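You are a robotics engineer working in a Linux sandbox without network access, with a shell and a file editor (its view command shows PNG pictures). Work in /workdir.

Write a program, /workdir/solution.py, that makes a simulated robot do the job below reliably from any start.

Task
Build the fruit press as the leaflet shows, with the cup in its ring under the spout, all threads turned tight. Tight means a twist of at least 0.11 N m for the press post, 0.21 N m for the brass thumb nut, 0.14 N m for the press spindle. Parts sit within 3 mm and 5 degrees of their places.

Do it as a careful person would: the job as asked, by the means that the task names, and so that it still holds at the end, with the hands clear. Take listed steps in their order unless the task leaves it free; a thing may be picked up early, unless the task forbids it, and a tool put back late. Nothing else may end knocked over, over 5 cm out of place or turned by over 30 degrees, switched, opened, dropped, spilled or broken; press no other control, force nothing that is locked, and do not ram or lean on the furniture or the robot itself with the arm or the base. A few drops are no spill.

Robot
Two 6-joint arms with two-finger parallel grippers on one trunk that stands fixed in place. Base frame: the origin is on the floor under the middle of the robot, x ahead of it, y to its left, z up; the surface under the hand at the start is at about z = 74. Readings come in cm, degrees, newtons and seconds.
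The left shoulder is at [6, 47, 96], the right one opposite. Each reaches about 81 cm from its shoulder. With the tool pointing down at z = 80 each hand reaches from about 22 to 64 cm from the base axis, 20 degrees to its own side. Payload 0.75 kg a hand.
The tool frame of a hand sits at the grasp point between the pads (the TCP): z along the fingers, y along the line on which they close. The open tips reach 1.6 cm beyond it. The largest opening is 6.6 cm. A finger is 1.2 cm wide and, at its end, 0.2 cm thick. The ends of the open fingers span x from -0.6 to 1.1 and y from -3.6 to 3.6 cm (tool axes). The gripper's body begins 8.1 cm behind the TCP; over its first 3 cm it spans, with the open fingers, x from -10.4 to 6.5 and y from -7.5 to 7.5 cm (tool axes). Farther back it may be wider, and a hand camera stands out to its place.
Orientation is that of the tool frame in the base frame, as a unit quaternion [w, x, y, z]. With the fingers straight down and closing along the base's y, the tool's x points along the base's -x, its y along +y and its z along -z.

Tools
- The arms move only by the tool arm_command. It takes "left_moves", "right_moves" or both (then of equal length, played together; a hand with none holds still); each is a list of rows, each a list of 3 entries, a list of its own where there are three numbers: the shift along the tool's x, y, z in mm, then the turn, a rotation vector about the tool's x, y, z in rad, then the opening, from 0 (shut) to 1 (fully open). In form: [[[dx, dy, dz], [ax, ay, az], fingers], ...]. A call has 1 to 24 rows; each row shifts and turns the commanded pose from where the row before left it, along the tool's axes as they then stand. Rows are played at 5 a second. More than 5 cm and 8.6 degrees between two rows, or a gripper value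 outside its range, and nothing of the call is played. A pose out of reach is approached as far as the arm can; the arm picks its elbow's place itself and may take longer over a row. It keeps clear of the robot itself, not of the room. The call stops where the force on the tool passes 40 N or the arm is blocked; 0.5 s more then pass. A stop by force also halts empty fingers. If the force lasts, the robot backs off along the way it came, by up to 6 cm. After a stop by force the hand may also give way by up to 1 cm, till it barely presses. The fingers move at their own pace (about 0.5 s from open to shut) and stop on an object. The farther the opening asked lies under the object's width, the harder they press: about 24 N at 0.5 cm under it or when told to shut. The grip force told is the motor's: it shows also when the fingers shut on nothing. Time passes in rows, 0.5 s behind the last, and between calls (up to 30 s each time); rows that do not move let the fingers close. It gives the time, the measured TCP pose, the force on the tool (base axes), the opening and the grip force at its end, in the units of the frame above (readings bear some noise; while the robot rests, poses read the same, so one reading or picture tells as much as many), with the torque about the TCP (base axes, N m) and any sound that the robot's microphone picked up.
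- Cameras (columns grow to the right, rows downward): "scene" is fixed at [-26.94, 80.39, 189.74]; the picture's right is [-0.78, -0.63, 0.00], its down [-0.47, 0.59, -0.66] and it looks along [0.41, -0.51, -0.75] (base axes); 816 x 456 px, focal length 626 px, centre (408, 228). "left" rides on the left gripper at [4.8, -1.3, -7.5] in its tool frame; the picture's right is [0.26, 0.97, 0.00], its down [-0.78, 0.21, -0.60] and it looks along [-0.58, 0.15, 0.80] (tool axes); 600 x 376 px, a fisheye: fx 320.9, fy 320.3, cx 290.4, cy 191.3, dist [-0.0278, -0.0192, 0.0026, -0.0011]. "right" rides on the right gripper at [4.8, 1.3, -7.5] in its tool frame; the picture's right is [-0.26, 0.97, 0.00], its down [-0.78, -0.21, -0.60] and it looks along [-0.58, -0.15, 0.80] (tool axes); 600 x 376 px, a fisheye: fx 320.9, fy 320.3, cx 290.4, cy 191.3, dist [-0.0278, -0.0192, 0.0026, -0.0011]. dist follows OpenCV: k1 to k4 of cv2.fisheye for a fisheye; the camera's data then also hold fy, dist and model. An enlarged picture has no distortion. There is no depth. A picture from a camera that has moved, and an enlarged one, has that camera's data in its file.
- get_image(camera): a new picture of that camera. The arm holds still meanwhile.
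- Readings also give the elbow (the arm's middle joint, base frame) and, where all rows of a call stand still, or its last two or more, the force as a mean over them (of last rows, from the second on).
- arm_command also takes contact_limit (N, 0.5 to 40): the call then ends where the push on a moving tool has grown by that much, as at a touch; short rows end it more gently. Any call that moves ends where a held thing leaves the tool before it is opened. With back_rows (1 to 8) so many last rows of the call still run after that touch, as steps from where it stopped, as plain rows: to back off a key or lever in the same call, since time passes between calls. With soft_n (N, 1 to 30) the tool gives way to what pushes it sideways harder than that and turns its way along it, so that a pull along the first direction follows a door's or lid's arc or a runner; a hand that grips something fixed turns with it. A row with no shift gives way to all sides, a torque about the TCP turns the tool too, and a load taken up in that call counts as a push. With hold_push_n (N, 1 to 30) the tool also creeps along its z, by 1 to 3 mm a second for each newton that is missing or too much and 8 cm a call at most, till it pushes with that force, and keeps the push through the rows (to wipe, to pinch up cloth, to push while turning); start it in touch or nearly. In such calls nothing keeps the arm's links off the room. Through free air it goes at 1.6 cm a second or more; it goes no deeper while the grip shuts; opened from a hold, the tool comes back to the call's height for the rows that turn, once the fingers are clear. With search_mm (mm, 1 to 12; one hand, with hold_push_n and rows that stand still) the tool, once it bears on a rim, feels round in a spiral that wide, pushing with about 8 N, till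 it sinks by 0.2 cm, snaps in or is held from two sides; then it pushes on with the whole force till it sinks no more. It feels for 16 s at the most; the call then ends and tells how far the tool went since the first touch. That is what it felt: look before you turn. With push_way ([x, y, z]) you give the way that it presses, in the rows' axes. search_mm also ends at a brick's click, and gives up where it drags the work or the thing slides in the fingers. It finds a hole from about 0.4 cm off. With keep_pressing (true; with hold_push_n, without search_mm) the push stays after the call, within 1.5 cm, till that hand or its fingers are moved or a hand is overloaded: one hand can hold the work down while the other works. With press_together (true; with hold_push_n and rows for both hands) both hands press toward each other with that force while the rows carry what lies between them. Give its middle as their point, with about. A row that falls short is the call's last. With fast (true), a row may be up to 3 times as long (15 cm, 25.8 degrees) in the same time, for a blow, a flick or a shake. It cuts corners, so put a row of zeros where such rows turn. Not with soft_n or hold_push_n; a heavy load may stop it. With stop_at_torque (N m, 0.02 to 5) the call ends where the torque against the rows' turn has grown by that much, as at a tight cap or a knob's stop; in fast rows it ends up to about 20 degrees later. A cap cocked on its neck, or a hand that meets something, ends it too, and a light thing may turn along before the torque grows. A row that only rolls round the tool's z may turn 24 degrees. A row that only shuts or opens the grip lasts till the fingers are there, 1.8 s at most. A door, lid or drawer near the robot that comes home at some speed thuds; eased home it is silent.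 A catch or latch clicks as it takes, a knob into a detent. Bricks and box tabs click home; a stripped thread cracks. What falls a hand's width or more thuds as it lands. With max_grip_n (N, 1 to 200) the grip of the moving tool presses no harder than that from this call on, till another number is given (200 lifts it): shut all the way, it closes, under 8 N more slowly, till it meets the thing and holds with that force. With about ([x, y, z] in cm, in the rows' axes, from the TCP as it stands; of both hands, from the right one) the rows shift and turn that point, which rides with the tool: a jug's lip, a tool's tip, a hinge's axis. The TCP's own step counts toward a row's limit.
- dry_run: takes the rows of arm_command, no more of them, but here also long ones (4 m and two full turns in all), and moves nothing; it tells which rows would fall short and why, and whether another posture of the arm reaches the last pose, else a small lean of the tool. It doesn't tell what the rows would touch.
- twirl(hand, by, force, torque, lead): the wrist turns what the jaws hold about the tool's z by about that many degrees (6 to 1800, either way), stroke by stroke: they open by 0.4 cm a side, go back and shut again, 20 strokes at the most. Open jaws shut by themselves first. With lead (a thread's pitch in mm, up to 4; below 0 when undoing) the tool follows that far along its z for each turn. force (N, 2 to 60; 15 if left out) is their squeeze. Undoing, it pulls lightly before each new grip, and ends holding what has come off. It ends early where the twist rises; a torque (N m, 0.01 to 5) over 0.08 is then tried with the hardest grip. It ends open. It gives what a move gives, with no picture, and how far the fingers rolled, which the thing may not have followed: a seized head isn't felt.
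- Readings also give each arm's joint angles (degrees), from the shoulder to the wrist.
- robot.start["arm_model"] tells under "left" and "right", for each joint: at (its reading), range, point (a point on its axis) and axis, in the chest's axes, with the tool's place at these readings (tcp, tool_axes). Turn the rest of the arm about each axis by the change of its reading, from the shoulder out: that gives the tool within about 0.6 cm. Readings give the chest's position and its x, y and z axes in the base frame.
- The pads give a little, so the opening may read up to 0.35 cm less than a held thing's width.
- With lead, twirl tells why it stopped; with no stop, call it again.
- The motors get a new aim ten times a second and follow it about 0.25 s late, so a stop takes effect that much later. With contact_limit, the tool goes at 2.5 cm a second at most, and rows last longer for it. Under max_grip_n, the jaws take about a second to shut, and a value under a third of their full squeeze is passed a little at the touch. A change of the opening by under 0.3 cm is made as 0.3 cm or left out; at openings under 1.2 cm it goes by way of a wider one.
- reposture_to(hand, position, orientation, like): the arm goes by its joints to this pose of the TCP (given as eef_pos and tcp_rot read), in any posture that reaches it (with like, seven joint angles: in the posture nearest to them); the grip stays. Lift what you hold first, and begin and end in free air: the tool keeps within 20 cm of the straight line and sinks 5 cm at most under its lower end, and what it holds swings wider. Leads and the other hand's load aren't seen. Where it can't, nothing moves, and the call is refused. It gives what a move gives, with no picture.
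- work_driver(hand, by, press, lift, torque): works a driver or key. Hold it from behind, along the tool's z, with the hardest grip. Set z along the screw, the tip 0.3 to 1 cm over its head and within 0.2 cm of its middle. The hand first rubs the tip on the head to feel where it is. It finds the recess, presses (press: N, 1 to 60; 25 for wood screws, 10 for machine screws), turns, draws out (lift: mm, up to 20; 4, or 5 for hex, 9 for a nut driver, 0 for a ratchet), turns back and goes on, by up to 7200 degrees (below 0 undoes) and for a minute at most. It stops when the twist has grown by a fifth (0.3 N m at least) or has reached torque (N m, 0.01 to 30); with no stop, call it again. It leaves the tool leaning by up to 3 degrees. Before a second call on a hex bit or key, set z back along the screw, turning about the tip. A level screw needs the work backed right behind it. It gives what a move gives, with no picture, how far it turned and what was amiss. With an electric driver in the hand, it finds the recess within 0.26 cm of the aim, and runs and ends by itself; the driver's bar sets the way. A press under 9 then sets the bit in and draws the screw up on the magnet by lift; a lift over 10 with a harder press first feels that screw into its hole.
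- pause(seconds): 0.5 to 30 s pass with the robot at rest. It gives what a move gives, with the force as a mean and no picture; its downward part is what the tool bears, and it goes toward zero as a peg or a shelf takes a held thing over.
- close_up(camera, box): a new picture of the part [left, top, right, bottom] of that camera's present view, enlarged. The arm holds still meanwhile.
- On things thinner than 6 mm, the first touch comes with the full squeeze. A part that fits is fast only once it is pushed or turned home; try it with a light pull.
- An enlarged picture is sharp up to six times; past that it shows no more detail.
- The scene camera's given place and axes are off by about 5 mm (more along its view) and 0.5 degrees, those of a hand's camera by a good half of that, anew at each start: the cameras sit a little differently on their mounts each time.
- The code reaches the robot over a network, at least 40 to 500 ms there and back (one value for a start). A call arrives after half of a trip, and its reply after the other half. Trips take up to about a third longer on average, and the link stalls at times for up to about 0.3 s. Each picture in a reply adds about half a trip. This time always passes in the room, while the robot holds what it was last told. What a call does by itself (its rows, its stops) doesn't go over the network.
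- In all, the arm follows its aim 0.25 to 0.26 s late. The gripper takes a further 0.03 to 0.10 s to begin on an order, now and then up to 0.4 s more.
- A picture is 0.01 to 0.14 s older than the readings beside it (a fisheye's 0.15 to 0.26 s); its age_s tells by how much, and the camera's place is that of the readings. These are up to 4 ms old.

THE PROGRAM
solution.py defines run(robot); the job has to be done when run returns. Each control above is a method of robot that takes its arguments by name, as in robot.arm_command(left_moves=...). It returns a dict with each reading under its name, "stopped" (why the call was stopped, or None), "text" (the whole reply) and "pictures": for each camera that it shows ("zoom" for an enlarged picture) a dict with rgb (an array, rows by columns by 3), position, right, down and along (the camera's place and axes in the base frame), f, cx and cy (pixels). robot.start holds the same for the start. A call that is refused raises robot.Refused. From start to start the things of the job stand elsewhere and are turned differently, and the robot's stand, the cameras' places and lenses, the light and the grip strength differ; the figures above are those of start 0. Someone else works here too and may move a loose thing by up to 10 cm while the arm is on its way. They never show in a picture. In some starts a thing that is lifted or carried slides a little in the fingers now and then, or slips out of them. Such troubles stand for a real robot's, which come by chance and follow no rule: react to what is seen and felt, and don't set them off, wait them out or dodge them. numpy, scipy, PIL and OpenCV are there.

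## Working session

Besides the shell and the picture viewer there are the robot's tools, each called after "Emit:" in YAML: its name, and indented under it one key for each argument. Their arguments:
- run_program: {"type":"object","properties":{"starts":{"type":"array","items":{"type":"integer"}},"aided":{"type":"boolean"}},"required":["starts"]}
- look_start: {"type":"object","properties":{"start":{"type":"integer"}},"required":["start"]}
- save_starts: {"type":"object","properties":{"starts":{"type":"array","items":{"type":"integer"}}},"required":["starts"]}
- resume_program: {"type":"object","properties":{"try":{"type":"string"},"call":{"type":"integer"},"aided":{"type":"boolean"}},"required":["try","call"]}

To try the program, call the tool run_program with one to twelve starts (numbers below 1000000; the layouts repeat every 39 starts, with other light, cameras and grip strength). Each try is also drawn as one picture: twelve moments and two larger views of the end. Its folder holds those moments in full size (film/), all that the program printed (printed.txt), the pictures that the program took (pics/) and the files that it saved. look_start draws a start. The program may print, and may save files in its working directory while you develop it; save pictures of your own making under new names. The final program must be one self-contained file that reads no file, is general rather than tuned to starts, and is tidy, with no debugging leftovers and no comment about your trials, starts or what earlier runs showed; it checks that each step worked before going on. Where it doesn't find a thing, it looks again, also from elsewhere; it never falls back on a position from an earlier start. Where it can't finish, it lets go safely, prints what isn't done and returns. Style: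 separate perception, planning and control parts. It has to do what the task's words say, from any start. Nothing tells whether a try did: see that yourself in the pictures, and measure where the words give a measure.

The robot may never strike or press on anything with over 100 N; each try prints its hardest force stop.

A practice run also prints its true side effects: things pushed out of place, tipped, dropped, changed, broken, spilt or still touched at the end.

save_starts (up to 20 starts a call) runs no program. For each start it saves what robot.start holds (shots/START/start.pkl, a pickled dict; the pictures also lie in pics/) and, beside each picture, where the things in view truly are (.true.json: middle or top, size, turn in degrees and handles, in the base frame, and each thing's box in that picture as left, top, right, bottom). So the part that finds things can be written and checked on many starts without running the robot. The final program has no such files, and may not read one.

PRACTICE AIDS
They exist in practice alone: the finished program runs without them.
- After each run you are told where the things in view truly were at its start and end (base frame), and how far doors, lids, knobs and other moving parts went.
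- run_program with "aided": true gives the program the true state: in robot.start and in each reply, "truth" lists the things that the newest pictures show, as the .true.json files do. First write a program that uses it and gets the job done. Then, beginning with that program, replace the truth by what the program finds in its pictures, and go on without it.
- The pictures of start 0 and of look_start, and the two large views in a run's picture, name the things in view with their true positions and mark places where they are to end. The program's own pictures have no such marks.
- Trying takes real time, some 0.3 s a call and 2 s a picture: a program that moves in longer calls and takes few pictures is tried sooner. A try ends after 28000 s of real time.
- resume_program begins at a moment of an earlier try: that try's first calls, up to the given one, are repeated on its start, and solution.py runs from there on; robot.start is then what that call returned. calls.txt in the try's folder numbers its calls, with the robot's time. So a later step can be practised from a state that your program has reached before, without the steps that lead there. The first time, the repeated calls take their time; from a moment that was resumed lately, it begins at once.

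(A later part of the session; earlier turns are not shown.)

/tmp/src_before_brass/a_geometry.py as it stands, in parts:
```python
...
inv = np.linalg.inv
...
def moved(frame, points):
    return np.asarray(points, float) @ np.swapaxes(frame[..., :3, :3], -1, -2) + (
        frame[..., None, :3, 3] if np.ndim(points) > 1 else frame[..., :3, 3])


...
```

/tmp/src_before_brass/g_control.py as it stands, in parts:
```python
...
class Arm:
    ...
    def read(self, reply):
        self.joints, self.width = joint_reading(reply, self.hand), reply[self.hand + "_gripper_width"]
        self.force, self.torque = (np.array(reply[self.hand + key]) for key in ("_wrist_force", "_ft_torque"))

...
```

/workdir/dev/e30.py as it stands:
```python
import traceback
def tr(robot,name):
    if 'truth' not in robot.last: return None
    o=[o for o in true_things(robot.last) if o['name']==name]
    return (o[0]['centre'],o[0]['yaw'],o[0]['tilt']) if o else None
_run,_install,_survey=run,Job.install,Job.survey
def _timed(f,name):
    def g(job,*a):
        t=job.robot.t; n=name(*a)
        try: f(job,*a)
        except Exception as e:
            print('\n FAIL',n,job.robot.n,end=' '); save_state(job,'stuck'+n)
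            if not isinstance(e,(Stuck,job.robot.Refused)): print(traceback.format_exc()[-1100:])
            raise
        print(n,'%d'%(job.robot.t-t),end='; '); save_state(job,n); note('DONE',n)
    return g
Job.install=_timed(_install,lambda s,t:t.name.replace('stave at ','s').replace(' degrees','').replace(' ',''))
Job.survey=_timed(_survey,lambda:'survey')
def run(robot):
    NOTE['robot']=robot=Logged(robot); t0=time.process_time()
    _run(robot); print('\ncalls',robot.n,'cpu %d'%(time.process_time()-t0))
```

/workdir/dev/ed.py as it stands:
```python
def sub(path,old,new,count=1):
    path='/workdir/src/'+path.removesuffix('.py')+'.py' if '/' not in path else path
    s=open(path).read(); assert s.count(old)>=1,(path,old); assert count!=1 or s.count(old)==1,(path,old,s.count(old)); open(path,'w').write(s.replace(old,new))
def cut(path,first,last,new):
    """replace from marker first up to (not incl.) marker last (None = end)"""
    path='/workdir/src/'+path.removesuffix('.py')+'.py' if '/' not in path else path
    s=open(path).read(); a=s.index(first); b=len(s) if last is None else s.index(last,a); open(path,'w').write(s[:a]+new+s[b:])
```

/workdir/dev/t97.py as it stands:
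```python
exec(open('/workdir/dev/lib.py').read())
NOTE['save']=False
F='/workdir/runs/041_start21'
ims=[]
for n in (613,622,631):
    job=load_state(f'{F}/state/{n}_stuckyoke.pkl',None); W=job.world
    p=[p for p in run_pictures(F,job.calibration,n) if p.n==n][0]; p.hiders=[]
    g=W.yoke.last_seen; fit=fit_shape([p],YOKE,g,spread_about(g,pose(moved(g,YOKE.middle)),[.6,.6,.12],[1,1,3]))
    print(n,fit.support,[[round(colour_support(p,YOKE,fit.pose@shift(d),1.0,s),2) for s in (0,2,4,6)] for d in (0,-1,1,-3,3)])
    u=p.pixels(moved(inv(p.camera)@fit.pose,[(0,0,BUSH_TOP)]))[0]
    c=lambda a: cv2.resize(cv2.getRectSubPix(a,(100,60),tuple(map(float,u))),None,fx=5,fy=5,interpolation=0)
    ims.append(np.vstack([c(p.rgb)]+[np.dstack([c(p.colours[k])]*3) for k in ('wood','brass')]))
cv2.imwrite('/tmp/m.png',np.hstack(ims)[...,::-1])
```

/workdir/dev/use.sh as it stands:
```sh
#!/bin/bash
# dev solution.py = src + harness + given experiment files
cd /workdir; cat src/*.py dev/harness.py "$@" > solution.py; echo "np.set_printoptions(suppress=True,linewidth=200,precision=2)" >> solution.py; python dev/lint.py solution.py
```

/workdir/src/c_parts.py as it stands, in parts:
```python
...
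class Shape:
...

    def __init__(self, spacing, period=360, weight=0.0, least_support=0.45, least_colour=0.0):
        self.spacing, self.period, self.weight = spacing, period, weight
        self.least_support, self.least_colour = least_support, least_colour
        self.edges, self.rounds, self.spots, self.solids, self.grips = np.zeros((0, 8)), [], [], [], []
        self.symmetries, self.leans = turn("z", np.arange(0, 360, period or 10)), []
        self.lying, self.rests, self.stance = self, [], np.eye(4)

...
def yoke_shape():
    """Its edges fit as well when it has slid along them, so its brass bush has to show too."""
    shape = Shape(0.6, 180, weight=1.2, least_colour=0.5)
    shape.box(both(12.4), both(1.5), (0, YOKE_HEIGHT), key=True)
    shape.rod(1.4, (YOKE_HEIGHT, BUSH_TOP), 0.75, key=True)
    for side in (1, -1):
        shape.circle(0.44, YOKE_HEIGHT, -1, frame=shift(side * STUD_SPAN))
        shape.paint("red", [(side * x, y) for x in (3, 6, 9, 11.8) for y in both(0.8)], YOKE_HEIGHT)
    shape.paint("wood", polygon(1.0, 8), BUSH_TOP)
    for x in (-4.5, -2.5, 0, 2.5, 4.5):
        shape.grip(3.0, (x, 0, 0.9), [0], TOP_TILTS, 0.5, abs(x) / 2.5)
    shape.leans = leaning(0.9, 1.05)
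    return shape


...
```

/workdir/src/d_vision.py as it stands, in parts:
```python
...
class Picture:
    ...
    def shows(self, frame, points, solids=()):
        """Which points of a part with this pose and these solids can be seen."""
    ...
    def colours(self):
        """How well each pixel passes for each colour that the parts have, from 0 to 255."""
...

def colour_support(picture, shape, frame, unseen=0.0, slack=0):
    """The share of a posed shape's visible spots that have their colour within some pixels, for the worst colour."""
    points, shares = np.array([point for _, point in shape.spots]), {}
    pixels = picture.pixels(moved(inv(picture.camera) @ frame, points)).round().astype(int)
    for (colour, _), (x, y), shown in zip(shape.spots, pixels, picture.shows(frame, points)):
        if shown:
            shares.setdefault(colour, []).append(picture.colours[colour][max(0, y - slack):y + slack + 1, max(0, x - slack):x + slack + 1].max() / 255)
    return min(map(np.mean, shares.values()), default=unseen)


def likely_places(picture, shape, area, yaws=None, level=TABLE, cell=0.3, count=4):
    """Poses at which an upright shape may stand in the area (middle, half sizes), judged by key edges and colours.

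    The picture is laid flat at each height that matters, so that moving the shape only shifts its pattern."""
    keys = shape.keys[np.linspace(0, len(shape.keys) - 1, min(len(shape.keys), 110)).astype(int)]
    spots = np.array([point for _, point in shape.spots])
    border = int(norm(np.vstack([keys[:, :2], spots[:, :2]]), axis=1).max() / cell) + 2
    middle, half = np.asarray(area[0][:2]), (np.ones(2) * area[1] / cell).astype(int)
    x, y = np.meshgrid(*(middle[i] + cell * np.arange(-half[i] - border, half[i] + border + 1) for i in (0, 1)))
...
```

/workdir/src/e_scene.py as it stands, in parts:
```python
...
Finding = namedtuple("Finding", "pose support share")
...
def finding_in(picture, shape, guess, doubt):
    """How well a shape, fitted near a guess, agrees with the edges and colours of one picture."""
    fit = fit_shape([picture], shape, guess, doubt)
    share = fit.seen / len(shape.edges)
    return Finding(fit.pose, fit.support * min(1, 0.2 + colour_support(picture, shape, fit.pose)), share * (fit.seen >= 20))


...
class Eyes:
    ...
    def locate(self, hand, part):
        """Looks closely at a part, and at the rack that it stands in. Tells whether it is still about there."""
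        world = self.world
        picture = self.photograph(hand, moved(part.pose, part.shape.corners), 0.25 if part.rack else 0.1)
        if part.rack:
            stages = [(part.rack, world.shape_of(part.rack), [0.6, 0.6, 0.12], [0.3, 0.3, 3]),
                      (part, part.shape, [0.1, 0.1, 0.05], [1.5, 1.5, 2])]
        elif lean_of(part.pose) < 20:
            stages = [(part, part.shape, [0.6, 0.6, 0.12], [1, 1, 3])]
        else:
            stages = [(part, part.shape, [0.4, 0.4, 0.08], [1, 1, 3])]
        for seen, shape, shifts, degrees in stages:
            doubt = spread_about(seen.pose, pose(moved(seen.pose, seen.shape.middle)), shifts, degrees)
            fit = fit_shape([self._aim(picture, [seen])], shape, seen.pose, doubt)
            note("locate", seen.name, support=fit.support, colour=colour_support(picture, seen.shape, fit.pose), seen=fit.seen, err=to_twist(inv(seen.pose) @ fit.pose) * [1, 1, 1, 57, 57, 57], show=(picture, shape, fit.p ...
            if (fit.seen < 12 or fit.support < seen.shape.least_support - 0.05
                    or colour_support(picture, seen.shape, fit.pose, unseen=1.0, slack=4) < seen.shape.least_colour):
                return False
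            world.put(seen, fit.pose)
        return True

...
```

View /tmp/m.png

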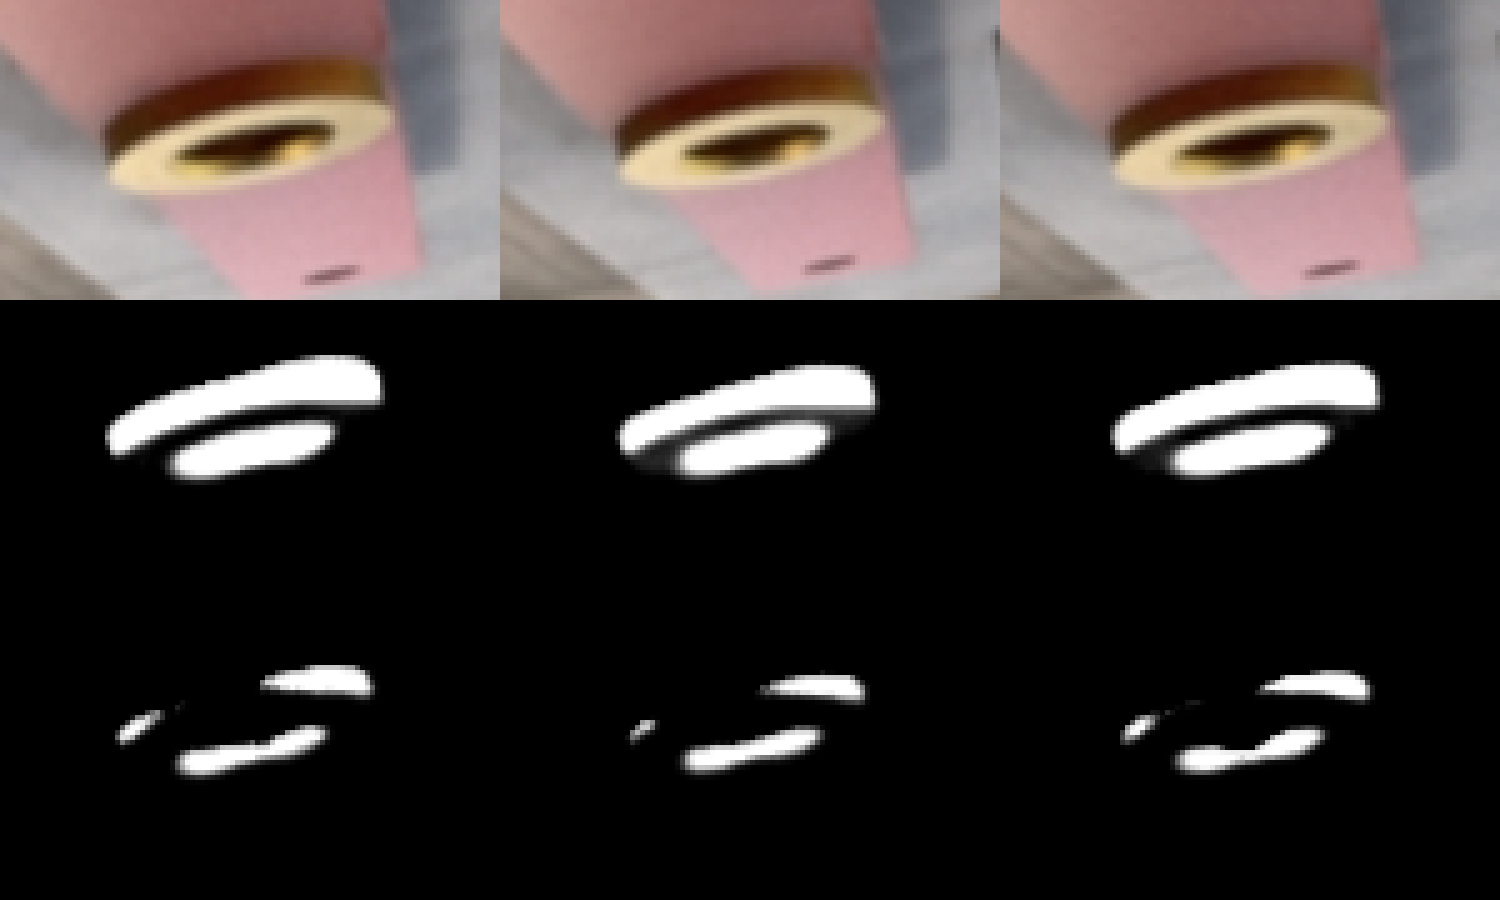

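```bash
cd /workdir && export OMP_NUM_THREADS=1 OPENBLAS_NUM_THREADS=1 && cat > /tmp/e.py <<'E'
exec(open('/workdir/dev/ed.py').read())
cut('d_vision','def colour_support(','def likely_places(','''def colour_shares(picture, shape, frame, slack=0):
    """For each colour of a posed shape, the share of its visible spots that have it, within some pixels."""
    points, shares = np.array([point for _, point in shape.spots]), {}
    pixels = picture.pixels(moved(inv(picture.camera) @ frame, points)).round().astype(int)
    for (colour, _), (x, y), shown in zip(shape.spots, pixels, picture.shows(frame, points)):
        if shown:
            patch = picture.colours[colour][max(0, y - slack):y + slack + 1, max(0, x - slack):x + slack + 1]
            shares.setdefault(colour, []).append(patch.max() / 255)
    return {colour: np.mean(values) for colour, values in shares.items()}


''')
sub('e_scene','''    return Finding(fit.pose, fit.support * min(1, 0.2 + colour_support(picture, shape, fit.pose)), share * (fit.seen >= 20))''',
'''    colour = min(colour_shares(picture, shape, fit.pose).values(), default=0)
    return Finding(fit.pose, fit.support * min(1, 0.2 + colour), share * (fit.seen >= 20))''')
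sub('e_scene','''colour_support(picture, seen.shape, fit.pose, unseen=1.0, slack=4) < seen.shape.least_colour''','''colour_shares(picture, seen.shape, fit.pose, 4).get(seen.shape.telltale, 1) < 0.5''')
sub('e_scene','colour=colour_support(picture, seen.shape, fit.pose)','colour=colour_shares(picture, seen.shape, fit.pose, 4).get(seen.shape.telltale, 1)')
sub('c_parts','least_support=0.45, least_colour=0.0','least_support=0.45, telltale=None')
sub('c_parts','self.least_support, self.least_colour = least_support, least_colour','self.least_support, self.telltale = least_support, telltale')
sub('c_parts','least_colour=0.5','telltale="wood"')
E
python /tmp/e.py; grep -n "colour_support" src/*.py dev/harness.py dev/lib.py; sed -n 44,56p src/c_parts.py; sed -i "s/round(colour_support(p,YOKE,fit.pose@shift(d),1.0,s),2)/round(float(colour_shares(p,YOKE,fit.pose@shift(d),s).get('wood',1)),2)/" dev/t97.py; python dev/t97.py
```

```text
class Shape:
    """What a part is like: points on its edges, round sides, spots of colour, the solids that fill it and its grips.

    An edge's sign tells that it is brighter on its left (1) or right (-1); a key edge is level and easy to see."""

    def __init__(self, spacing, period=360, weight=0.0, least_support=0.45, telltale=None):
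        self.spacing, self.period, self.weight = spacing, period, weight
        self.least_support, self.telltale = least_support, telltale
        self.edges, self.rounds, self.spots, self.solids, self.grips = np.zeros((0, 8)), [], [], [], []
        self.symmetries, self.leans = turn("z", np.arange(0, 360, period or 10)), []
        self.lying, self.rests, self.stance = self, [], np.eye(4)
613 0.7566350283925828 [[0.0, 0.7, 0.87, 1.0], [0.31, 0.38, 0.52, 0.94], [0.79, 0.99, 1.0, 1.0], [0.0, 0.0, 0.04, 0.26], [0.25, 0.38, 0.38, 0.5]]
622 0.7538193768128442 [[0.11, 0.79, 0.94, 1.0], [0.33, 0.38, 0.68, 0.94], [0.91, 0.98, 1.0, 1.0], [0.0, 0.0, 0.02, 0.34], [0.25, 0.38, 0.39, 0.5]]
631 0.7846920564387314 [[0.03, 0.69, 0.84, 1.0], [0.34, 0.38, 0.49, 0.9], [0.89, 1.0, 1.0, 1.0], [0.0, 0.0, 0.04, 0.28], [0.31, 0.38, 0.38, 0.5]]
```

```bash
cd /workdir && export OMP_NUM_THREADS=1 OPENBLAS_NUM_THREADS=1
dev/use.sh dev/e30.py
```

```text
(no output)
```

Emit:
run_program:
  starts: [143,146,150,152,153,127,132,123,134,141,139,136]
  aided: true

```text
start 143: the program ran to its end; ended at 3290 s after 1530 calls; force stops 0; side effects: none; picture: runs/042_start143/film.png
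truly, at the start (base frame, cm): oak stave middle [57.2, 49.4, 79.7], turned -91.0 degrees; oak stave middle [57.1, 45.2, 79.7], turned -91.0 degrees; oak stave middle [57.0, 41.0, 79.7], turned -91.0 degrees; oak stave middle [57.0, 36.8, 79.7], turned -91.0 degrees; oak stave middle [56.9, 32.6, 79.7], turned -91.0 degrees; oak stave middle [62.8, 49.2, 79.7], turned -91.0 degrees; oak stave middle [62.7, 45.0, 79.7], turned -91.0 degrees; oak stave middle [62.6, 40.9, 79.7], turned -91.0 degrees; oak stave middle [62.6, 36.7, 79.7], turned -91.0 degrees; oak stave middle [62.5, 32.5, 79.7], turned -91.0 degrees; basket hoop middle [62.0, -22.7, 74.8], turned -176.0 degrees; pressing ram middle [39.2, 32.9, 79.6], turned 87.0 degrees; press yoke middle [36.9, -18.1, 75.0], turned -88.0 degrees; enamel juice cup middle [36.9, 51.4, 75.7], turned 149.0 degrees; press post middle [45.2, -10.2, 83.7], turned -90.0 degrees; brass thumb nut middle [45.2, -15.1, 77.5], turned -90.0 degrees
truly, at the end (base frame, cm): oak stave middle [47.5, 5.2, 84.6], turned -126.0 degrees; oak stave middle [54.5, 5.2, 84.6], turned -55.0 degrees; oak stave middle [56.6, 8.2, 84.6], turned 162.0 degrees; oak stave middle [56.6, 11.8, 84.6], turned -162.0 degrees; oak stave middle [54.5, 14.8, 84.6], turned -126.0 degrees; oak stave middle [47.6, 14.8, 84.6], turned 126.0 degrees; oak stave middle [45.4, 11.8, 84.6], turned 162.0 degrees; oak stave middle [45.4, 8.1, 84.6], turned -162.0 degrees; oak stave middle [51.0, 15.9, 84.6], turned -90.0 degrees; oak stave middle [51.0, 4.1, 84.6], turned -90.0 degrees; basket hoop middle [51.0, 10.1, 88.9], turned -179.0 degrees; pressing ram middle [51.1, 9.9, 85.3], turned 36.0 degrees; press yoke middle [50.9, 10.1, 93.2], turned 90.0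 degrees; enamel juice cup middle [36.9, 51.4, 75.7], turned 149.0 degrees; press post middle [51.0, 20.8, 87.9], turned -145.0 degrees; brass thumb nut middle [51.0, 20.8, 94.6], turned -133.0 degrees
survey 145; s54 75; s18 32; s-18 41; s-54 34; s-90 38; s-126 40; s-162 37; s162 33; s126 38; s90 35; hoop 35; ram 59; leftpost 265; rightpost 325; yoke 94; 
 FAIL leftnut 783 Again: the left nut does not get tight.

 FAIL leftnut 891 Again: the left nut does not get tight.

 FAIL leftnut 999 Again: the left nut does not get tight.

 FAIL leftnut 1110 Again: the left nut does not get tight.

 FAIL leftnut 1305 Again: the left nut does not get tight.

 FAIL leftnut 1524 Not done, since the left nut does not get tight: left nut, right nut, spindle, cup.

calls 1530 cpu 99

start 146: the program ran to its end; ended at 3042 s after 1359 calls; force stops 0; side effects: none; picture: runs/042_start146/film.png
truly, at the start (base frame, cm): oak stave middle [49.6, 48.1, 79.7], turned -87.0 degrees; oak stave middle [49.8, 43.9, 79.7], turned -87.0 degrees; oak stave middle [50.1, 39.7, 79.7], turned -87.0 degrees; oak stave middle [50.4, 35.5, 79.7], turned -87.0 degrees; oak stave middle [50.6, 31.3, 79.7], turned -87.0 degrees; oak stave middle [55.2, 48.4, 79.7], turned -87.0 degrees; oak stave middle [55.4, 44.2, 79.7], turned -87.0 degrees; oak stave middle [55.7, 40.0, 79.7], turned -87.0 degrees; oak stave middle [55.9, 35.8, 79.7], turned -87.0 degrees; oak stave middle [56.2, 31.6, 79.7], turned -87.0 degrees; basket hoop middle [57.6, -17.7, 74.8], turned 11.0 degrees; pressing ram middle [34.5, 34.4, 79.6], turned -59.0 degrees; press yoke middle [29.6, -24.0, 75.0], turned -85.0 degrees; enamel juice cup middle [40.5, 49.3, 75.7], turned 94.0 degrees; press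 post middle [38.0, -7.7, 83.7], turned -85.0 degrees; brass thumb nut middle [38.4, -12.5, 77.5], turned -85.0 degrees
truly, at the end (base frame, cm): oak stave middle [42.5, 5.2, 84.6], turned -126.0 degrees; oak stave middle [46.0, 4.1, 84.6], turned -90.0 degrees; oak stave middle [49.5, 5.2, 84.6], turned 126.0 degrees; oak stave middle [51.6, 11.8, 84.6], turned -162.0 degrees; oak stave middle [49.5, 14.8, 84.6], turned -125.0 degrees; oak stave middle [46.0, 15.9, 84.6], turned 90.0 degrees; oak stave middle [42.5, 14.8, 84.6], turned 126.0 degrees; oak stave middle [40.3, 11.8, 84.6], turned 162.0 degrees; oak stave middle [40.4, 8.1, 84.6], turned -162.0 degrees; oak stave middle [51.6, 8.2, 84.6], turned 162.0 degrees; basket hoop middle [46.0, 9.9, 88.9], turned 0.0 degrees; pressing ram middle [46.1, 10.0, 85.3], turned 71.0 degrees; press yoke middle [46.0, 10.1, 93.2], turned -90.0 degrees; enamel juice cup middle [33.7, 9.9, 76.9], turned -151.0 degrees; press post middle [46.0, 20.8, 87.9], turned -33.0 degrees; brass thumb nut middle [46.0, 20.8, 94.6], turned -29.0 degrees
survey 156; s54 60; s18 33; s-18 58; s-54 48; s-90 40; s-126 38; s-162 43; s162 34; s126 39; s90 58; hoop 37; ram 55; leftpost 291; rightpost 276; yoke 53; leftnut 323; 
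 FAIL rightnut 897 Again: the right nut does not get tight.

 FAIL rightnut 997 Again: the right nut does not get tight.
rightnut 331; spindle 312; cup 53; 
calls 1359 cpu 114

start 150: the program ran to its end; ended at 3763 s after 1655 calls; force stops 0; side effects: none; picture: runs/042_start150/film.png
truly, at the start (base frame, cm): oak stave middle [50.2, 51.2, 79.7], turned -92.0 degrees; oak stave middle [50.1, 47.0, 79.7], turned -92.0 degrees; oak stave middle [49.9, 42.8, 79.7], turned -92.0 degrees; oak stave middle [49.8, 38.6, 79.7], turned -92.0 degrees; oak stave middle [49.7, 34.4, 79.7], turned -92.0 degrees; oak stave middle [55.8, 51.0, 79.7], turned -92.0 degrees; oak stave middle [55.7, 46.8, 79.7], turned -92.0 degrees; oak stave middle [55.5, 42.6, 79.7], turned -92.0 degrees; oak stave middle [55.4, 38.4, 79.7], turned -92.0 degrees; oak stave middle [55.3, 34.2, 79.7], turned -92.0 degrees; basket hoop middle [63.8, -14.5, 74.8], turned -10.0 degrees; pressing ram middle [38.6, 48.3, 79.6], turned 124.0 degrees; press yoke middle [35.2, -16.7, 75.0], turned -93.0 degrees; enamel juice cup middle [72.6, 27.7, 75.7], turned -126.0 degrees; press post middle [42.5, -7.1, 83.7], turned -86.0 degrees; brass thumb nut middle [42.9, -12.0, 77.5], turned -86.0 degrees
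truly, at the end (base frame, cm): oak stave middle [47.5, 10.2, 84.6], turned -126.0 degrees; oak stave middle [51.0, 9.1, 84.6], turned 90.0 degrees; oak stave middle [56.6, 13.2, 84.6], turned 162.0 degrees; oak stave middle [56.6, 16.8, 84.6], turned -162.0 degrees; oak stave middle [54.5, 19.8, 84.6], turned -126.0 degrees; oak stave middle [51.1, 20.9, 84.6], turned 90.0 degrees; oak stave middle [47.5, 19.8, 84.6], turned 126.0 degrees; oak stave middle [45.4, 16.8, 84.6], turned 162.0 degrees; oak stave middle [45.4, 13.2, 84.6], turned -162.0 degrees; oak stave middle [54.5, 10.2, 84.6], turned -54.0 degrees; basket hoop middle [50.9, 15.1, 88.9], turned 180.0 degrees; pressing ram middle [51.0, 15.2, 85.3], turned -47.0 degrees; press yoke middle [51.1, 15.0, 93.2], turned -90.0 degrees; enamel juice cup middle [38.9, 14.9, 76.9], turned -105.0 degrees; press post middle [51.0, 25.8, 87.9], turned -52.0 degrees; brass thumb nut middle [51.0, 25.8, 94.6], turned -52.0 degrees
survey 162; s54 66; s18 34; s-18 42; s-54 42; s-90 41; s-126 58; s-162 33; s162 42; s126 37; s90 55; hoop 73; ram 45; leftpost 278; rightpost 308;  STOP 579 arm was blocked; comma; 
 FAIL yoke 579 Again: the left arm was stopped on its way.
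 STOP 584 arm was blocked; comma; 
 FAIL yoke 584 Again: the left arm was stopped on its way.
yoke 52; 
 FAIL leftnut 785 Again: the left nut does not get tight.
leftnut 42;  STOP 904 torque grew by amount ;  STOP 909 torque grew by amount ; 
 FAIL rightnut 960 Again: the right nut does not get tight.

 FAIL rightnut 1144 Again: the right nut does not get tight.

 FAIL rightnut 1352 Again: the right nut does not get tight.
rightnut 201;  STOP 1472 held thing left tool; ; spindle 312; cup 55; 
calls 1655 cpu 133

start 152: the program ran to its end; ended at 2362 s after 1123 calls; force stops 0; side effects: none; picture: runs/042_start152/film.png
truly, at the start (base frame, cm): oak stave middle [46.1, 47.1, 79.7], turned -101.0 degrees; oak stave middle [45.3, 43.0, 79.7], turned -101.0 degrees; oak stave middle [44.5, 38.9, 79.7], turned -101.0 degrees; oak stave middle [43.8, 34.7, 79.7], turned -101.0 degrees; oak stave middle [43.0, 30.6, 79.7], turned -101.0 degrees; oak stave middle [51.6, 46.1, 79.7], turned -101.0 degrees; oak stave middle [50.8, 42.0, 79.7], turned -101.0 degrees; oak stave middle [50.1, 37.9, 79.7], turned -101.0 degrees; oak stave middle [49.3, 33.7, 79.7], turned -101.0 degrees; oak stave middle [48.5, 29.6, 79.7], turned -101.0 degrees; basket hoop middle [44.7, -27.6, 74.8], turned 177.0 degrees; pressing ram middle [27.4, 28.8, 79.6], turned -111.0 degrees; press yoke middle [24.4, -20.1, 75.0], turned -89.0 degrees; enamel juice cup middle [31.0, 42.8, 75.7], turned -119.0 degrees; press post middle [32.3, -10.5, 83.7], turned -90.0 degrees; brass thumb nut middle [32.2, -15.4, 77.5], turned -90.0 degrees
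truly, at the end (base frame, cm): oak stave middle [41.0, 4.1, 84.6], turned -90.0 degrees; oak stave middle [44.5, 5.2, 84.6], turned 126.0 degrees; oak stave middle [46.6, 8.2, 84.6], turned 162.0 degrees; oak stave middle [46.6, 11.8, 84.6], turned 18.0 degrees; oak stave middle [44.4, 14.8, 84.6], turned -126.0 degrees; oak stave middle [41.0, 15.9, 84.6], turned 90.0 degrees; oak stave middle [37.6, 14.8, 84.6], turned 126.0 degrees; oak stave middle [35.4, 11.8, 84.6], turned 162.0 degrees; oak stave middle [35.5, 8.2, 84.6], turned -162.0 degrees; oak stave middle [37.6, 5.2, 84.6], turned -127.0 degrees; basket hoop middle [41.3, 10.0, 88.9], turned 0.0 degrees; pressing ram middle [41.0, 10.1, 85.3], turned -2.0 degrees; press yoke middle [40.9, 10.0, 93.2], turned -90.0 degrees; enamel juice cup middle [28.8, 9.9, 76.9], turned -18.0 degrees; press post middle [41.0, 20.8, 87.9], turned -31.0 degrees; brass thumb nut middle [41.0, 20.8, 94.6], turned -26.0 degrees
survey 209; s54 42; s18 37; s-18 36; s-54 44; s-90 35; s-126 29; s-162 39; s162 29; s126 38; s90 35; hoop 42; ram 47; leftpost 250; rightpost 291; 
 FAIL yoke 607 Again: the way is out of the left arm's reach.
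yoke 88; leftnut 362; rightnut 253; spindle 316; cup 64; 
calls 1123 cpu 128

start 153: the program ran to its end; ended at 3140 s after 1474 calls; force stops 0; side effects: none; picture: runs/042_start153/film.png
truly, at the start (base frame, cm): oak stave middle [35.0, 41.0, 79.7], turned -91.0 degrees; oak stave middle [35.0, 36.8, 79.7], turned -91.0 degrees; oak stave middle [34.9, 32.6, 79.7], turned -91.0 degrees; oak stave middle [34.8, 28.4, 79.7], turned -91.0 degrees; oak stave middle [34.7, 24.2, 79.7], turned -91.0 degrees; oak stave middle [40.6, 40.9, 79.7], turned -91.0 degrees; oak stave middle [40.6, 36.7, 79.7], turned -91.0 degrees; oak stave middle [40.5, 32.5, 79.7], turned -91.0 degrees; oak stave middle [40.4, 28.3, 79.7], turned -91.0 degrees; oak stave middle [40.3, 24.1, 79.7], turned -91.0 degrees; basket hoop middle [51.8, -29.4, 74.8], turned 164.0 degrees; pressing ram middle [62.9, 10.0, 79.6], turned 149.0 degrees; press yoke middle [23.5, -23.2, 75.0], turned -89.0 degrees; enamel juice cup middle [25.0, 37.2, 75.7], turned -167.0 degrees; press post middle [37.1, -13.0, 83.7], turned -95.0 degrees; brass thumb nut middle [36.7, -17.9, 77.5], turned -95.0 degrees
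truly, at the end (base frame, cm): oak stave middle [35.4, 3.2, 84.6], turned -162.0 degrees; oak stave middle [41.0, -0.9, 84.6], turned -90.0 degrees; oak stave middle [44.4, 0.3, 84.6], turned 126.0 degrees; oak stave middle [46.6, 6.8, 84.6], turned 18.0 degrees; oak stave middle [44.4, 9.8, 84.6], turned 54.0 degrees; oak stave middle [41.0, 10.9, 84.6], turned 90.0 degrees; oak stave middle [37.5, 9.7, 84.6], turned 126.0 degrees; oak stave middle [35.4, 6.8, 84.6], turned -18.0 degrees; oak stave middle [37.5, 0.2, 84.6], turned 54.0 degrees; oak stave middle [46.6, 3.2, 84.6], turned -18.0 degrees; basket hoop middle [40.8, 4.9, 88.9], turned 180.0 degrees; pressing ram middle [40.9, 5.0, 85.3], turned 169.0 degrees; press yoke middle [41.0, 5.0, 93.2], turned -90.0 degrees; enamel juice cup middle [25.0, 37.2, 75.7], turned -167.0 degrees; press post middle [41.0, 15.8, 87.9], turned -11.0 degrees; brass thumb nut middle [41.0, -5.8, 94.6], turned -71.0 degrees
survey 158; s54 72; s18 48; s-18 33; s-54 67; s-90 34; s-126 32; s-162 37; s162 29; s126 37; s90 39; hoop 31; ram 62; leftpost 257; rightpost 234; yoke 115; leftnut 300; 
 FAIL rightnut 930 Again: the right nut does not get tight.

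 FAIL rightnut 1069 Again: the right nut does not get tight.

 FAIL rightnut 1169 Again: the right nut does not get tight.

 FAIL rightnut 1269 Again: the right nut does not get tight.

 FAIL rightnut 1369 Again: the right nut does not get tight.

 FAIL rightnut 1469 Not done, since the right nut does not get tight: right nut, spindle, cup.

calls 1474 cpu 105

start 127: the program ran to its end; ended at 2825 s after 1292 calls; force stops 0; side effects: none; picture: runs/042_start127/film.png
truly, at the start (base frame, cm): oak stave middle [41.8, 52.6, 79.7], turned -92.0 degrees; oak stave middle [41.7, 48.4, 79.7], turned -92.0 degrees; oak stave middle [41.6, 44.2, 79.7], turned -92.0 degrees; oak stave middle [41.5, 40.0, 79.7], turned -92.0 degrees; oak stave middle [41.4, 35.8, 79.7], turned -92.0 degrees; oak stave middle [47.4, 52.4, 79.7], turned -92.0 degrees; oak stave middle [47.3, 48.2, 79.7], turned -92.0 degrees; oak stave middle [47.2, 44.1, 79.7], turned -92.0 degrees; oak stave middle [47.1, 39.9, 79.7], turned -92.0 degrees; oak stave middle [47.0, 35.7, 79.7], turned -92.0 degrees; basket hoop middle [52.9, -22.1, 74.8], turned 93.0 degrees; pressing ram middle [29.0, 48.9, 79.6], turned 115.0 degrees; press yoke middle [29.9, -27.1, 75.0], turned 89.0 degrees; enamel juice cup middle [55.8, 63.8, 75.7], turned -102.0 degrees; press post middle [37.3, -7.6, 83.7], turned -93.0 degrees; brass thumb nut middle [37.1, -12.5, 77.5], turned -93.0 degrees
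truly, at the end (base frame, cm): oak stave middle [46.0, 9.1, 84.6], turned -90.0 degrees; oak stave middle [49.5, 10.2, 84.6], turned 126.0 degrees; oak stave middle [51.6, 13.1, 84.6], turned 162.0 degrees; oak stave middle [51.6, 16.8, 84.6], turned 18.0 degrees; oak stave middle [49.5, 19.7, 84.6], turned -126.0 degrees; oak stave middle [46.0, 20.9, 84.6], turned 90.0 degrees; oak stave middle [42.6, 19.8, 84.6], turned 126.0 degrees; oak stave middle [40.4, 16.8, 84.6], turned 162.0 degrees; oak stave middle [40.4, 13.1, 84.6], turned -162.0 degrees; oak stave middle [42.5, 10.2, 84.6], turned -126.0 degrees; basket hoop middle [46.0, 15.0, 88.9], turned -180.0 degrees; pressing ram middle [46.1, 15.0, 85.3], turned -164.0 degrees; press yoke middle [46.0, 15.1, 93.2], turned 90.0 degrees; enamel juice cup middle [33.7, 15.0, 76.9], turned 38.0 degrees; press post middle [46.0, 25.8, 87.9], turned -31.0 degrees; brass thumb nut middle [46.0, 25.8, 94.6], turned -52.0 degrees
survey 138; s54 49; s18 31; s-18 42; s-54 47; s-90 42; s-126 30; s-162 41; s162 31; s126 42; s90 43; hoop 66; ram 46; leftpost 283; rightpost 274; yoke 119; leftnut 428; rightnut 294; 
 FAIL spindle 1031 Again: the spindle does not go in.
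spindle 423; cup 45; 
calls 1292 cpu 200

start 132: the program ran to its end; ended at 2552 s after 1251 calls; force stops 0; side effects: none; picture: runs/042_start132/film.png
truly, at the start (base frame, cm): oak stave middle [50.7, 43.0, 79.7], turned -56.0 degrees; oak stave middle [53.0, 39.5, 79.7], turned -56.0 degrees; oak stave middle [55.4, 36.1, 79.7], turned -56.0 degrees; oak stave middle [57.7, 32.6, 79.7], turned -56.0 degrees; oak stave middle [60.1, 29.1, 79.7], turned -56.0 degrees; oak stave middle [55.3, 46.1, 79.7], turned -56.0 degrees; oak stave middle [57.7, 42.7, 79.7], turned -56.0 degrees; oak stave middle [60.0, 39.2, 79.7], turned -56.0 degrees; oak stave middle [62.3, 35.7, 79.7], turned -56.0 degrees; oak stave middle [64.7, 32.2, 79.7], turned -56.0 degrees; basket hoop middle [53.9, -14.9, 74.8], turned 0.0 degrees; pressing ram middle [34.8, 33.3, 79.6], turned 80.0 degrees; press yoke middle [28.4, -21.8, 75.0], turned -101.0 degrees; enamel juice cup middle [46.0, 58.7, 75.7], turned -28.0 degrees; press post middle [39.5, -7.8, 83.7], turned -96.0 degrees; brass thumb nut middle [39.0, -12.7, 77.5], turned -96.0 degrees
truly, at the end (base frame, cm): oak stave middle [46.0, 4.1, 84.6], turned 90.0 degrees; oak stave middle [51.6, 8.2, 84.6], turned -18.0 degrees; oak stave middle [49.5, 5.3, 84.6], turned 126.0 degrees; oak stave middle [51.6, 11.8, 84.6], turned 18.0 degrees; oak stave middle [49.5, 14.8, 84.6], turned 54.0 degrees; oak stave middle [42.6, 14.8, 84.6], turned -54.0 degrees; oak stave middle [40.4, 11.8, 84.6], turned -18.0 degrees; oak stave middle [40.4, 8.2, 84.6], turned 18.0 degrees; oak stave middle [42.5, 5.2, 84.6], turned -126.0 degrees; oak stave middle [46.1, 15.9, 84.6], turned 90.0 degrees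; basket hoop middle [46.1, 10.0, 88.9], turned -1.0 degrees; pressing ram middle [46.1, 9.8, 85.3], turned -39.0 degrees; press yoke middle [46.0, 10.1, 93.2], turned 90.0 degrees; enamel juice cup middle [33.7, 9.9, 76.9], turned 92.0 degrees; press post middle [46.0, 20.8, 87.9], turned -19.0 degrees; brass thumb nut middle [46.0, 20.8, 94.6], turned -35.0 degrees
survey 140; s54 50; s18 33; s-18 28; s-54 44; s-90 39; s-126 43; s-162 42; s162 33; s126 30; s90 56; hoop 31; ram 50; leftpost 282; rightpost 282; yoke 49; leftnut 374; 
 FAIL rightnut 961 Again: the right nut does not get tight.
rightnut 87; spindle 335; cup 47; 
calls 1251 cpu 147

start 123: the program ran to its end; ended at 3171 s after 1516 calls; force stops 0; side effects: none; picture: runs/042_start123/film.png
truly, at the start (base frame, cm): oak stave middle [45.2, 36.4, 79.7], turned -90.0 degrees; oak stave middle [45.2, 32.2, 79.7], turned -90.0 degrees; oak stave middle [45.2, 28.0, 79.7], turned -90.0 degrees; oak stave middle [45.2, 23.8, 79.7], turned -90.0 degrees; oak stave middle [45.2, 19.6, 79.7], turned -90.0 degrees; oak stave middle [50.8, 36.4, 79.7], turned -90.0 degrees; oak stave middle [50.8, 32.2, 79.7], turned -90.0 degrees; oak stave middle [50.8, 28.0, 79.7], turned -90.0 degrees; oak stave middle [50.8, 23.8, 79.7], turned -90.0 degrees; oak stave middle [50.8, 19.6, 79.7], turned -90.0 degrees; basket hoop middle [58.6, -24.8, 74.8], turned 113.0 degrees; pressing ram middle [34.1, 23.9, 79.6], turned 51.0 degrees; press yoke middle [29.5, -33.8, 75.0], turned -86.0 degrees; enamel juice cup middle [65.9, 34.9, 75.7], turned -21.0 degrees; press post middle [37.8, -19.4, 83.7], turned -78.0 degrees; brass thumb nut middle [38.8, -24.2, 77.5], turned -78.0 degrees
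truly, at the end (base frame, cm): 
survey 147; s54 60; s18 29; s-18 77; s-54 43; s-90 45; s-126 33; s-162 31; s162 48; s126 27; s90 41; hoop 47; ram 48; leftpost 281; rightpost 274; yoke 50; 
 FAIL leftnut 768 Again: the left nut does not get tight.

 FAIL leftnut 868 Again: the left nut does not get tight.

 FAIL leftnut 968 Again: the left nut does not get tight.

 FAIL leftnut 1074 Again: the left nut does not get tight.

 FAIL leftnut 1285 Again: the left nut does not get tight.

 FAIL leftnut 1511 Not done, since the left nut does not get tight: left nut, right nut, spindle, cup.

calls 1516 cpu 102

start 134: the program ran to its end; ended at 2593 s after 1369 calls; force stops 0; side effects: none; picture: runs/042_start134/film.png
truly, at the start (base frame, cm): oak stave middle [55.9, 46.2, 79.7], turned -63.0 degrees; oak stave middle [57.7, 42.4, 79.7], turned -63.0 degrees; oak stave middle [59.6, 38.7, 79.7], turned -63.0 degrees; oak stave middle [61.5, 34.9, 79.7], turned -63.0 degrees; oak stave middle [63.4, 31.2, 79.7], turned -63.0 degrees; oak stave middle [60.9, 48.7, 79.7], turned -63.0 degrees; oak stave middle [62.7, 45.0, 79.7], turned -63.0 degrees; oak stave middle [64.6, 41.2, 79.7], turned -63.0 degrees; oak stave middle [66.5, 37.5, 79.7], turned -63.0 degrees; oak stave middle [68.4, 33.7, 79.7], turned -63.0 degrees; basket hoop middle [63.9, -17.0, 74.8], turned -173.0 degrees; pressing ram middle [44.9, 37.2, 79.6], turned -170.0 degrees; press yoke middle [38.0, -9.2, 75.0], turned 91.0 degrees; enamel juice cup middle [47.3, 49.2, 75.7], turned -24.0 degrees; press post middle [48.5, -9.5, 83.7], turned -90.0 degrees; brass thumb nut middle [48.5, -14.4, 77.5], turned -90.0 degrees
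truly, at the end (base frame, cm): oak stave middle [52.6, 5.2, 84.6], turned -126.0 degrees; oak stave middle [59.4, 5.2, 84.6], turned -54.0 degrees; oak stave middle [61.6, 8.2, 84.6], turned -18.0 degrees; oak stave middle [61.6, 11.8, 84.6], turned -162.0 degrees; oak stave middle [59.5, 14.8, 84.6], turned -126.0 degrees; oak stave middle [52.5, 14.7, 84.6], turned -54.0 degrees; oak stave middle [50.4, 11.9, 84.6], turned 162.0 degrees; oak stave middle [50.4, 8.2, 84.6], turned -162.0 degrees; oak stave middle [56.1, 15.9, 84.6], turned -90.0 degrees; oak stave middle [56.0, 4.1, 84.6], turned -90.0 degrees; basket hoop middle [55.9, 9.9, 88.9], turned 1.0 degrees; pressing ram middle [56.2, 9.9, 85.3], turned -29.0 degrees; press yoke middle [56.0, 10.0, 93.2], turned 90.0 degrees; enamel juice cup middle [47.3, 49.2, 75.7], turned -24.0 degrees; press post middle [56.0, 20.8, 87.9], turned -151.0 degrees; brass thumb nut middle [48.5, -14.5, 77.5], turned -91.0 degrees
survey 136; s54 62; s18 33; s-18 36; s-54 29; s-90 34; s-126 33; s-162 44; s162 47; s126 29; s90 53; hoop 69; ram 44; leftpost 289; rightpost 339; yoke 47; 
 FAIL leftnut 924 Again: the left nut does not get tight.

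 FAIL leftnut 1012 Again: the left nut does not get tight.

 FAIL leftnut 1100 Again: the left nut does not get tight.

 FAIL leftnut 1188 Again: the left nut does not get tight.

 FAIL leftnut 1276 Again: the left nut does not get tight.

 FAIL leftnut 1364 Not done, since the left nut does not get tight: left nut, right nut, spindle, cup.

calls 1369 cpu 99

start 141: the program ran to its end; ended at 3066 s after 1527 calls; force stops 0; side effects: none; picture: runs/042_start141/film.png
truly, at the start (base frame, cm): oak stave middle [54.7, 49.5, 79.7], turned -84.0 degrees; oak stave middle [55.1, 45.3, 79.7], turned -84.0 degrees; oak stave middle [55.5, 41.2, 79.7], turned -84.0 degrees; oak stave middle [55.9, 37.0, 79.7], turned -84.0 degrees; oak stave middle [56.3, 32.8, 79.7], turned -84.0 degrees; oak stave middle [60.2, 50.1, 79.7], turned -84.0 degrees; oak stave middle [60.6, 45.9, 79.7], turned -84.0 degrees; oak stave middle [61.1, 41.7, 79.7], turned -84.0 degrees; oak stave middle [61.5, 37.5, 79.7], turned -84.0 degrees; oak stave middle [61.9, 33.4, 79.7], turned -84.0 degrees; basket hoop middle [61.7, -16.0, 74.8], turned 0.0 degrees; pressing ram middle [44.4, 34.6, 79.6], turned -97.0 degrees; press yoke middle [37.7, -23.3, 75.0], turned -90.0 degrees; enamel juice cup middle [77.0, 33.4, 75.7], turned -178.0 degrees; press post middle [47.6, -10.2, 83.7], turned -88.0 degrees; brass thumb nut middle [47.7, -15.1, 77.5], turned -88.0 degrees
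truly, at the end (base frame, cm): oak stave middle [50.4, 8.2, 84.6], turned 18.0 degrees; oak stave middle [52.5, 5.3, 84.6], turned -126.0 degrees; oak stave middle [59.5, 5.3, 84.6], turned 126.0 degrees; oak stave middle [61.6, 8.2, 84.6], turned -18.0 degrees; oak stave middle [59.5, 14.7, 84.6], turned -126.0 degrees; oak stave middle [56.0, 15.9, 84.6], turned -90.0 degrees; oak stave middle [52.5, 14.8, 84.6], turned -54.0 degrees; oak stave middle [50.4, 11.9, 84.6], turned 162.0 degrees; oak stave middle [56.0, 4.1, 84.6], turned -90.0 degrees; oak stave middle [61.6, 11.8, 84.6], turned -162.0 degrees; basket hoop middle [56.0, 9.9, 88.9], turned -180.0 degrees; pressing ram middle [56.2, 9.9, 85.3], turned -48.0 degrees; press yoke middle [56.0, 10.0, 93.2], turned 90.0 degrees; enamel juice cup middle [82.7, 34.6, 75.7], turned 180.0 degrees; press post middle [56.0, 20.8, 87.9], turned -120.0 degrees; brass thumb nut middle [56.0, 20.8, 94.6], turned 168.0 degrees
survey 143; s54 44; s18 27; s-18 28; s-54 35; s-90 31; s-126 26; s-162 39; s162 35; s126 38; s90 33; hoop 68; ram 36; leftpost 268; rightpost 359; yoke 82; leftnut 383; 
 FAIL rightnut 1033 Again: the right nut does not get tight.

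 FAIL rightnut 1133 Again: the right nut does not get tight.

 FAIL rightnut 1251 Again: the right nut does not get tight.
rightnut 112; spindle 351; 
 FAIL cup 1516 Again: the cup has to be found again: it is no longer where it was.

 FAIL cup 1523 Again: no hand can grip the cup.

 FAIL cup 1523 Again: no hand can grip the cup.

 FAIL cup 1523 Again: no hand can grip the cup.

 FAIL cup 1523 Again: no hand can grip the cup.

 FAIL cup 1523 Not done, since no hand can grip the cup: cup.

calls 1527 cpu 136

start 139: the program ran to its end; ended at 3030 s after 1602 calls; force stops 0; side effects: none; picture: runs/042_start139/film.png
truly, at the start (base frame, cm): oak stave middle [63.8, 33.8, 79.7], turned -113.0 degrees; oak stave middle [62.2, 29.9, 79.7], turned -113.0 degrees; oak stave middle [60.6, 26.1, 79.7], turned -113.0 degrees; oak stave middle [59.0, 22.2, 79.7], turned -113.0 degrees; oak stave middle [57.4, 18.3, 79.7], turned -113.0 degrees; oak stave middle [69.0, 31.7, 79.7], turned -113.0 degrees; oak stave middle [67.4, 27.8, 79.7], turned -113.0 degrees; oak stave middle [65.8, 23.9, 79.7], turned -113.0 degrees; oak stave middle [64.2, 20.0, 79.7], turned -113.0 degrees; oak stave middle [62.6, 16.2, 79.7], turned -113.0 degrees; basket hoop middle [66.7, -32.7, 74.8], turned 22.0 degrees; pressing ram middle [44.4, 17.0, 79.6], turned -34.0 degrees; press yoke middle [42.6, -38.2, 75.0], turned -90.0 degrees; enamel juice cup middle [47.8, 33.7, 75.7], turned 170.0 degrees; press post middle [49.3, -28.5, 83.7], turned -86.0 degrees; brass thumb nut middle [49.7, -33.3, 77.5], turned -86.0 degrees
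truly, at the end (base frame, cm): oak stave middle [52.5, -9.8, 84.6], turned -126.0 degrees; oak stave middle [59.4, -9.8, 84.6], turned -54.0 degrees; oak stave middle [61.6, -6.8, 84.6], turned -18.0 degrees; oak stave middle [61.6, -3.2, 84.6], turned -162.0 degrees; oak stave middle [59.5, -0.3, 84.6], turned -126.0 degrees; oak stave middle [56.0, 0.9, 84.6], turned -90.0 degrees; oak stave middle [52.5, -0.2, 84.6], turned -55.0 degrees; oak stave middle [50.4, -3.2, 84.6], turned -18.0 degrees; oak stave middle [50.4, -6.8, 84.6], turned -162.0 degrees; basket hoop middle [55.9, -4.9, 88.9], turned 1.0 degrees; pressing ram middle [56.1, -4.9, 85.3], turned -23.0 degrees; press yoke middle [56.0, -4.9, 93.2], turned 90.0 degrees; enamel juice cup middle [47.8, 33.7, 75.7], turned 170.0 degrees; press post middle [56.0, -15.8, 87.9], turned 80.0 degrees; brass thumb nut middle [56.0, -15.8, 94.6], turned -79.0 degrees; press post middle [56.0, 5.8, 87.9], turned 80.0 degrees
survey 147; s54 73; s18 64; s-18 138; s-54 76; s-90 67; s-126 47; s-162 34; s162 67; s126 74; s90 33; hoop 33; ram 40; leftpost 292; rightpost 301; yoke 48; leftnut 355; 
 FAIL rightnut 1158 Again: the right nut does not get tight.

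 FAIL rightnut 1246 Again: the right nut does not get tight.

 FAIL rightnut 1334 Again: the right nut does not get tight.

 FAIL rightnut 1422 Again: the right nut does not get tight.

 FAIL rightnut 1510 Again: the right nut does not get tight.

 FAIL rightnut 1598 Not done, since the right nut does not get tight: right nut, spindle, cup.

calls 1602 cpu 124

start 136: the program ran to its end; ended at 3284 s after 1569 calls; force stops 0; side effects: none; picture: runs/042_start136/film.png
truly, at the start (base frame, cm): oak stave middle [57.6, 30.8, 79.7], turned -89.0 degrees; oak stave middle [57.7, 26.6, 79.7], turned -89.0 degrees; oak stave middle [57.8, 22.4, 79.7], turned -89.0 degrees; oak stave middle [57.9, 18.2, 79.7], turned -89.0 degrees; oak stave middle [58.0, 14.0, 79.7], turned -89.0 degrees; oak stave middle [63.2, 31.0, 79.7], turned -89.0 degrees; oak stave middle [63.3, 26.8, 79.7], turned -89.0 degrees; oak stave middle [63.4, 22.6, 79.7], turned -89.0 degrees; oak stave middle [63.5, 18.4, 79.7], turned -89.0 degrees; oak stave middle [63.6, 14.2, 79.7], turned -89.0 degrees; basket hoop middle [60.6, -27.3, 74.8], turned 92.0 degrees; pressing ram middle [36.5, 21.5, 79.6], turned -88.0 degrees; press yoke middle [34.5, -48.9, 75.0], turned 77.0 degrees; enamel juice cup middle [39.4, 39.0, 75.7], turned -65.0 degrees; press post middle [44.2, -24.4, 83.7], turned -89.0 degrees; brass thumb nut middle [44.2, -29.3, 77.5], turned -89.0 degrees
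truly, at the end (base frame, cm): 
survey 141; s54 48; s18 32; s-18 104; s-54 116; s-90 99; s-126 35; s-162 35; s162 46; s126 39; s90 29; 
 FAIL hoop 384 Again: the hoop has to be found again: the fingers missed it.
hoop 43; ram 53; leftpost 315; rightpost 293; yoke 42; leftnut 414; 
 FAIL rightnut 1118 Again: the right nut does not get tight.

 FAIL rightnut 1212 Again: the right nut does not get tight.

 FAIL rightnut 1300 Again: the right nut does not get tight.

 FAIL rightnut 1388 Again: the right nut does not get tight.

 FAIL rightnut 1476 Again: the right nut does not get tight.

 FAIL rightnut 1564 Not done, since the right nut does not get tight: right nut, spindle, cup.

calls 1569 cpu 119
```

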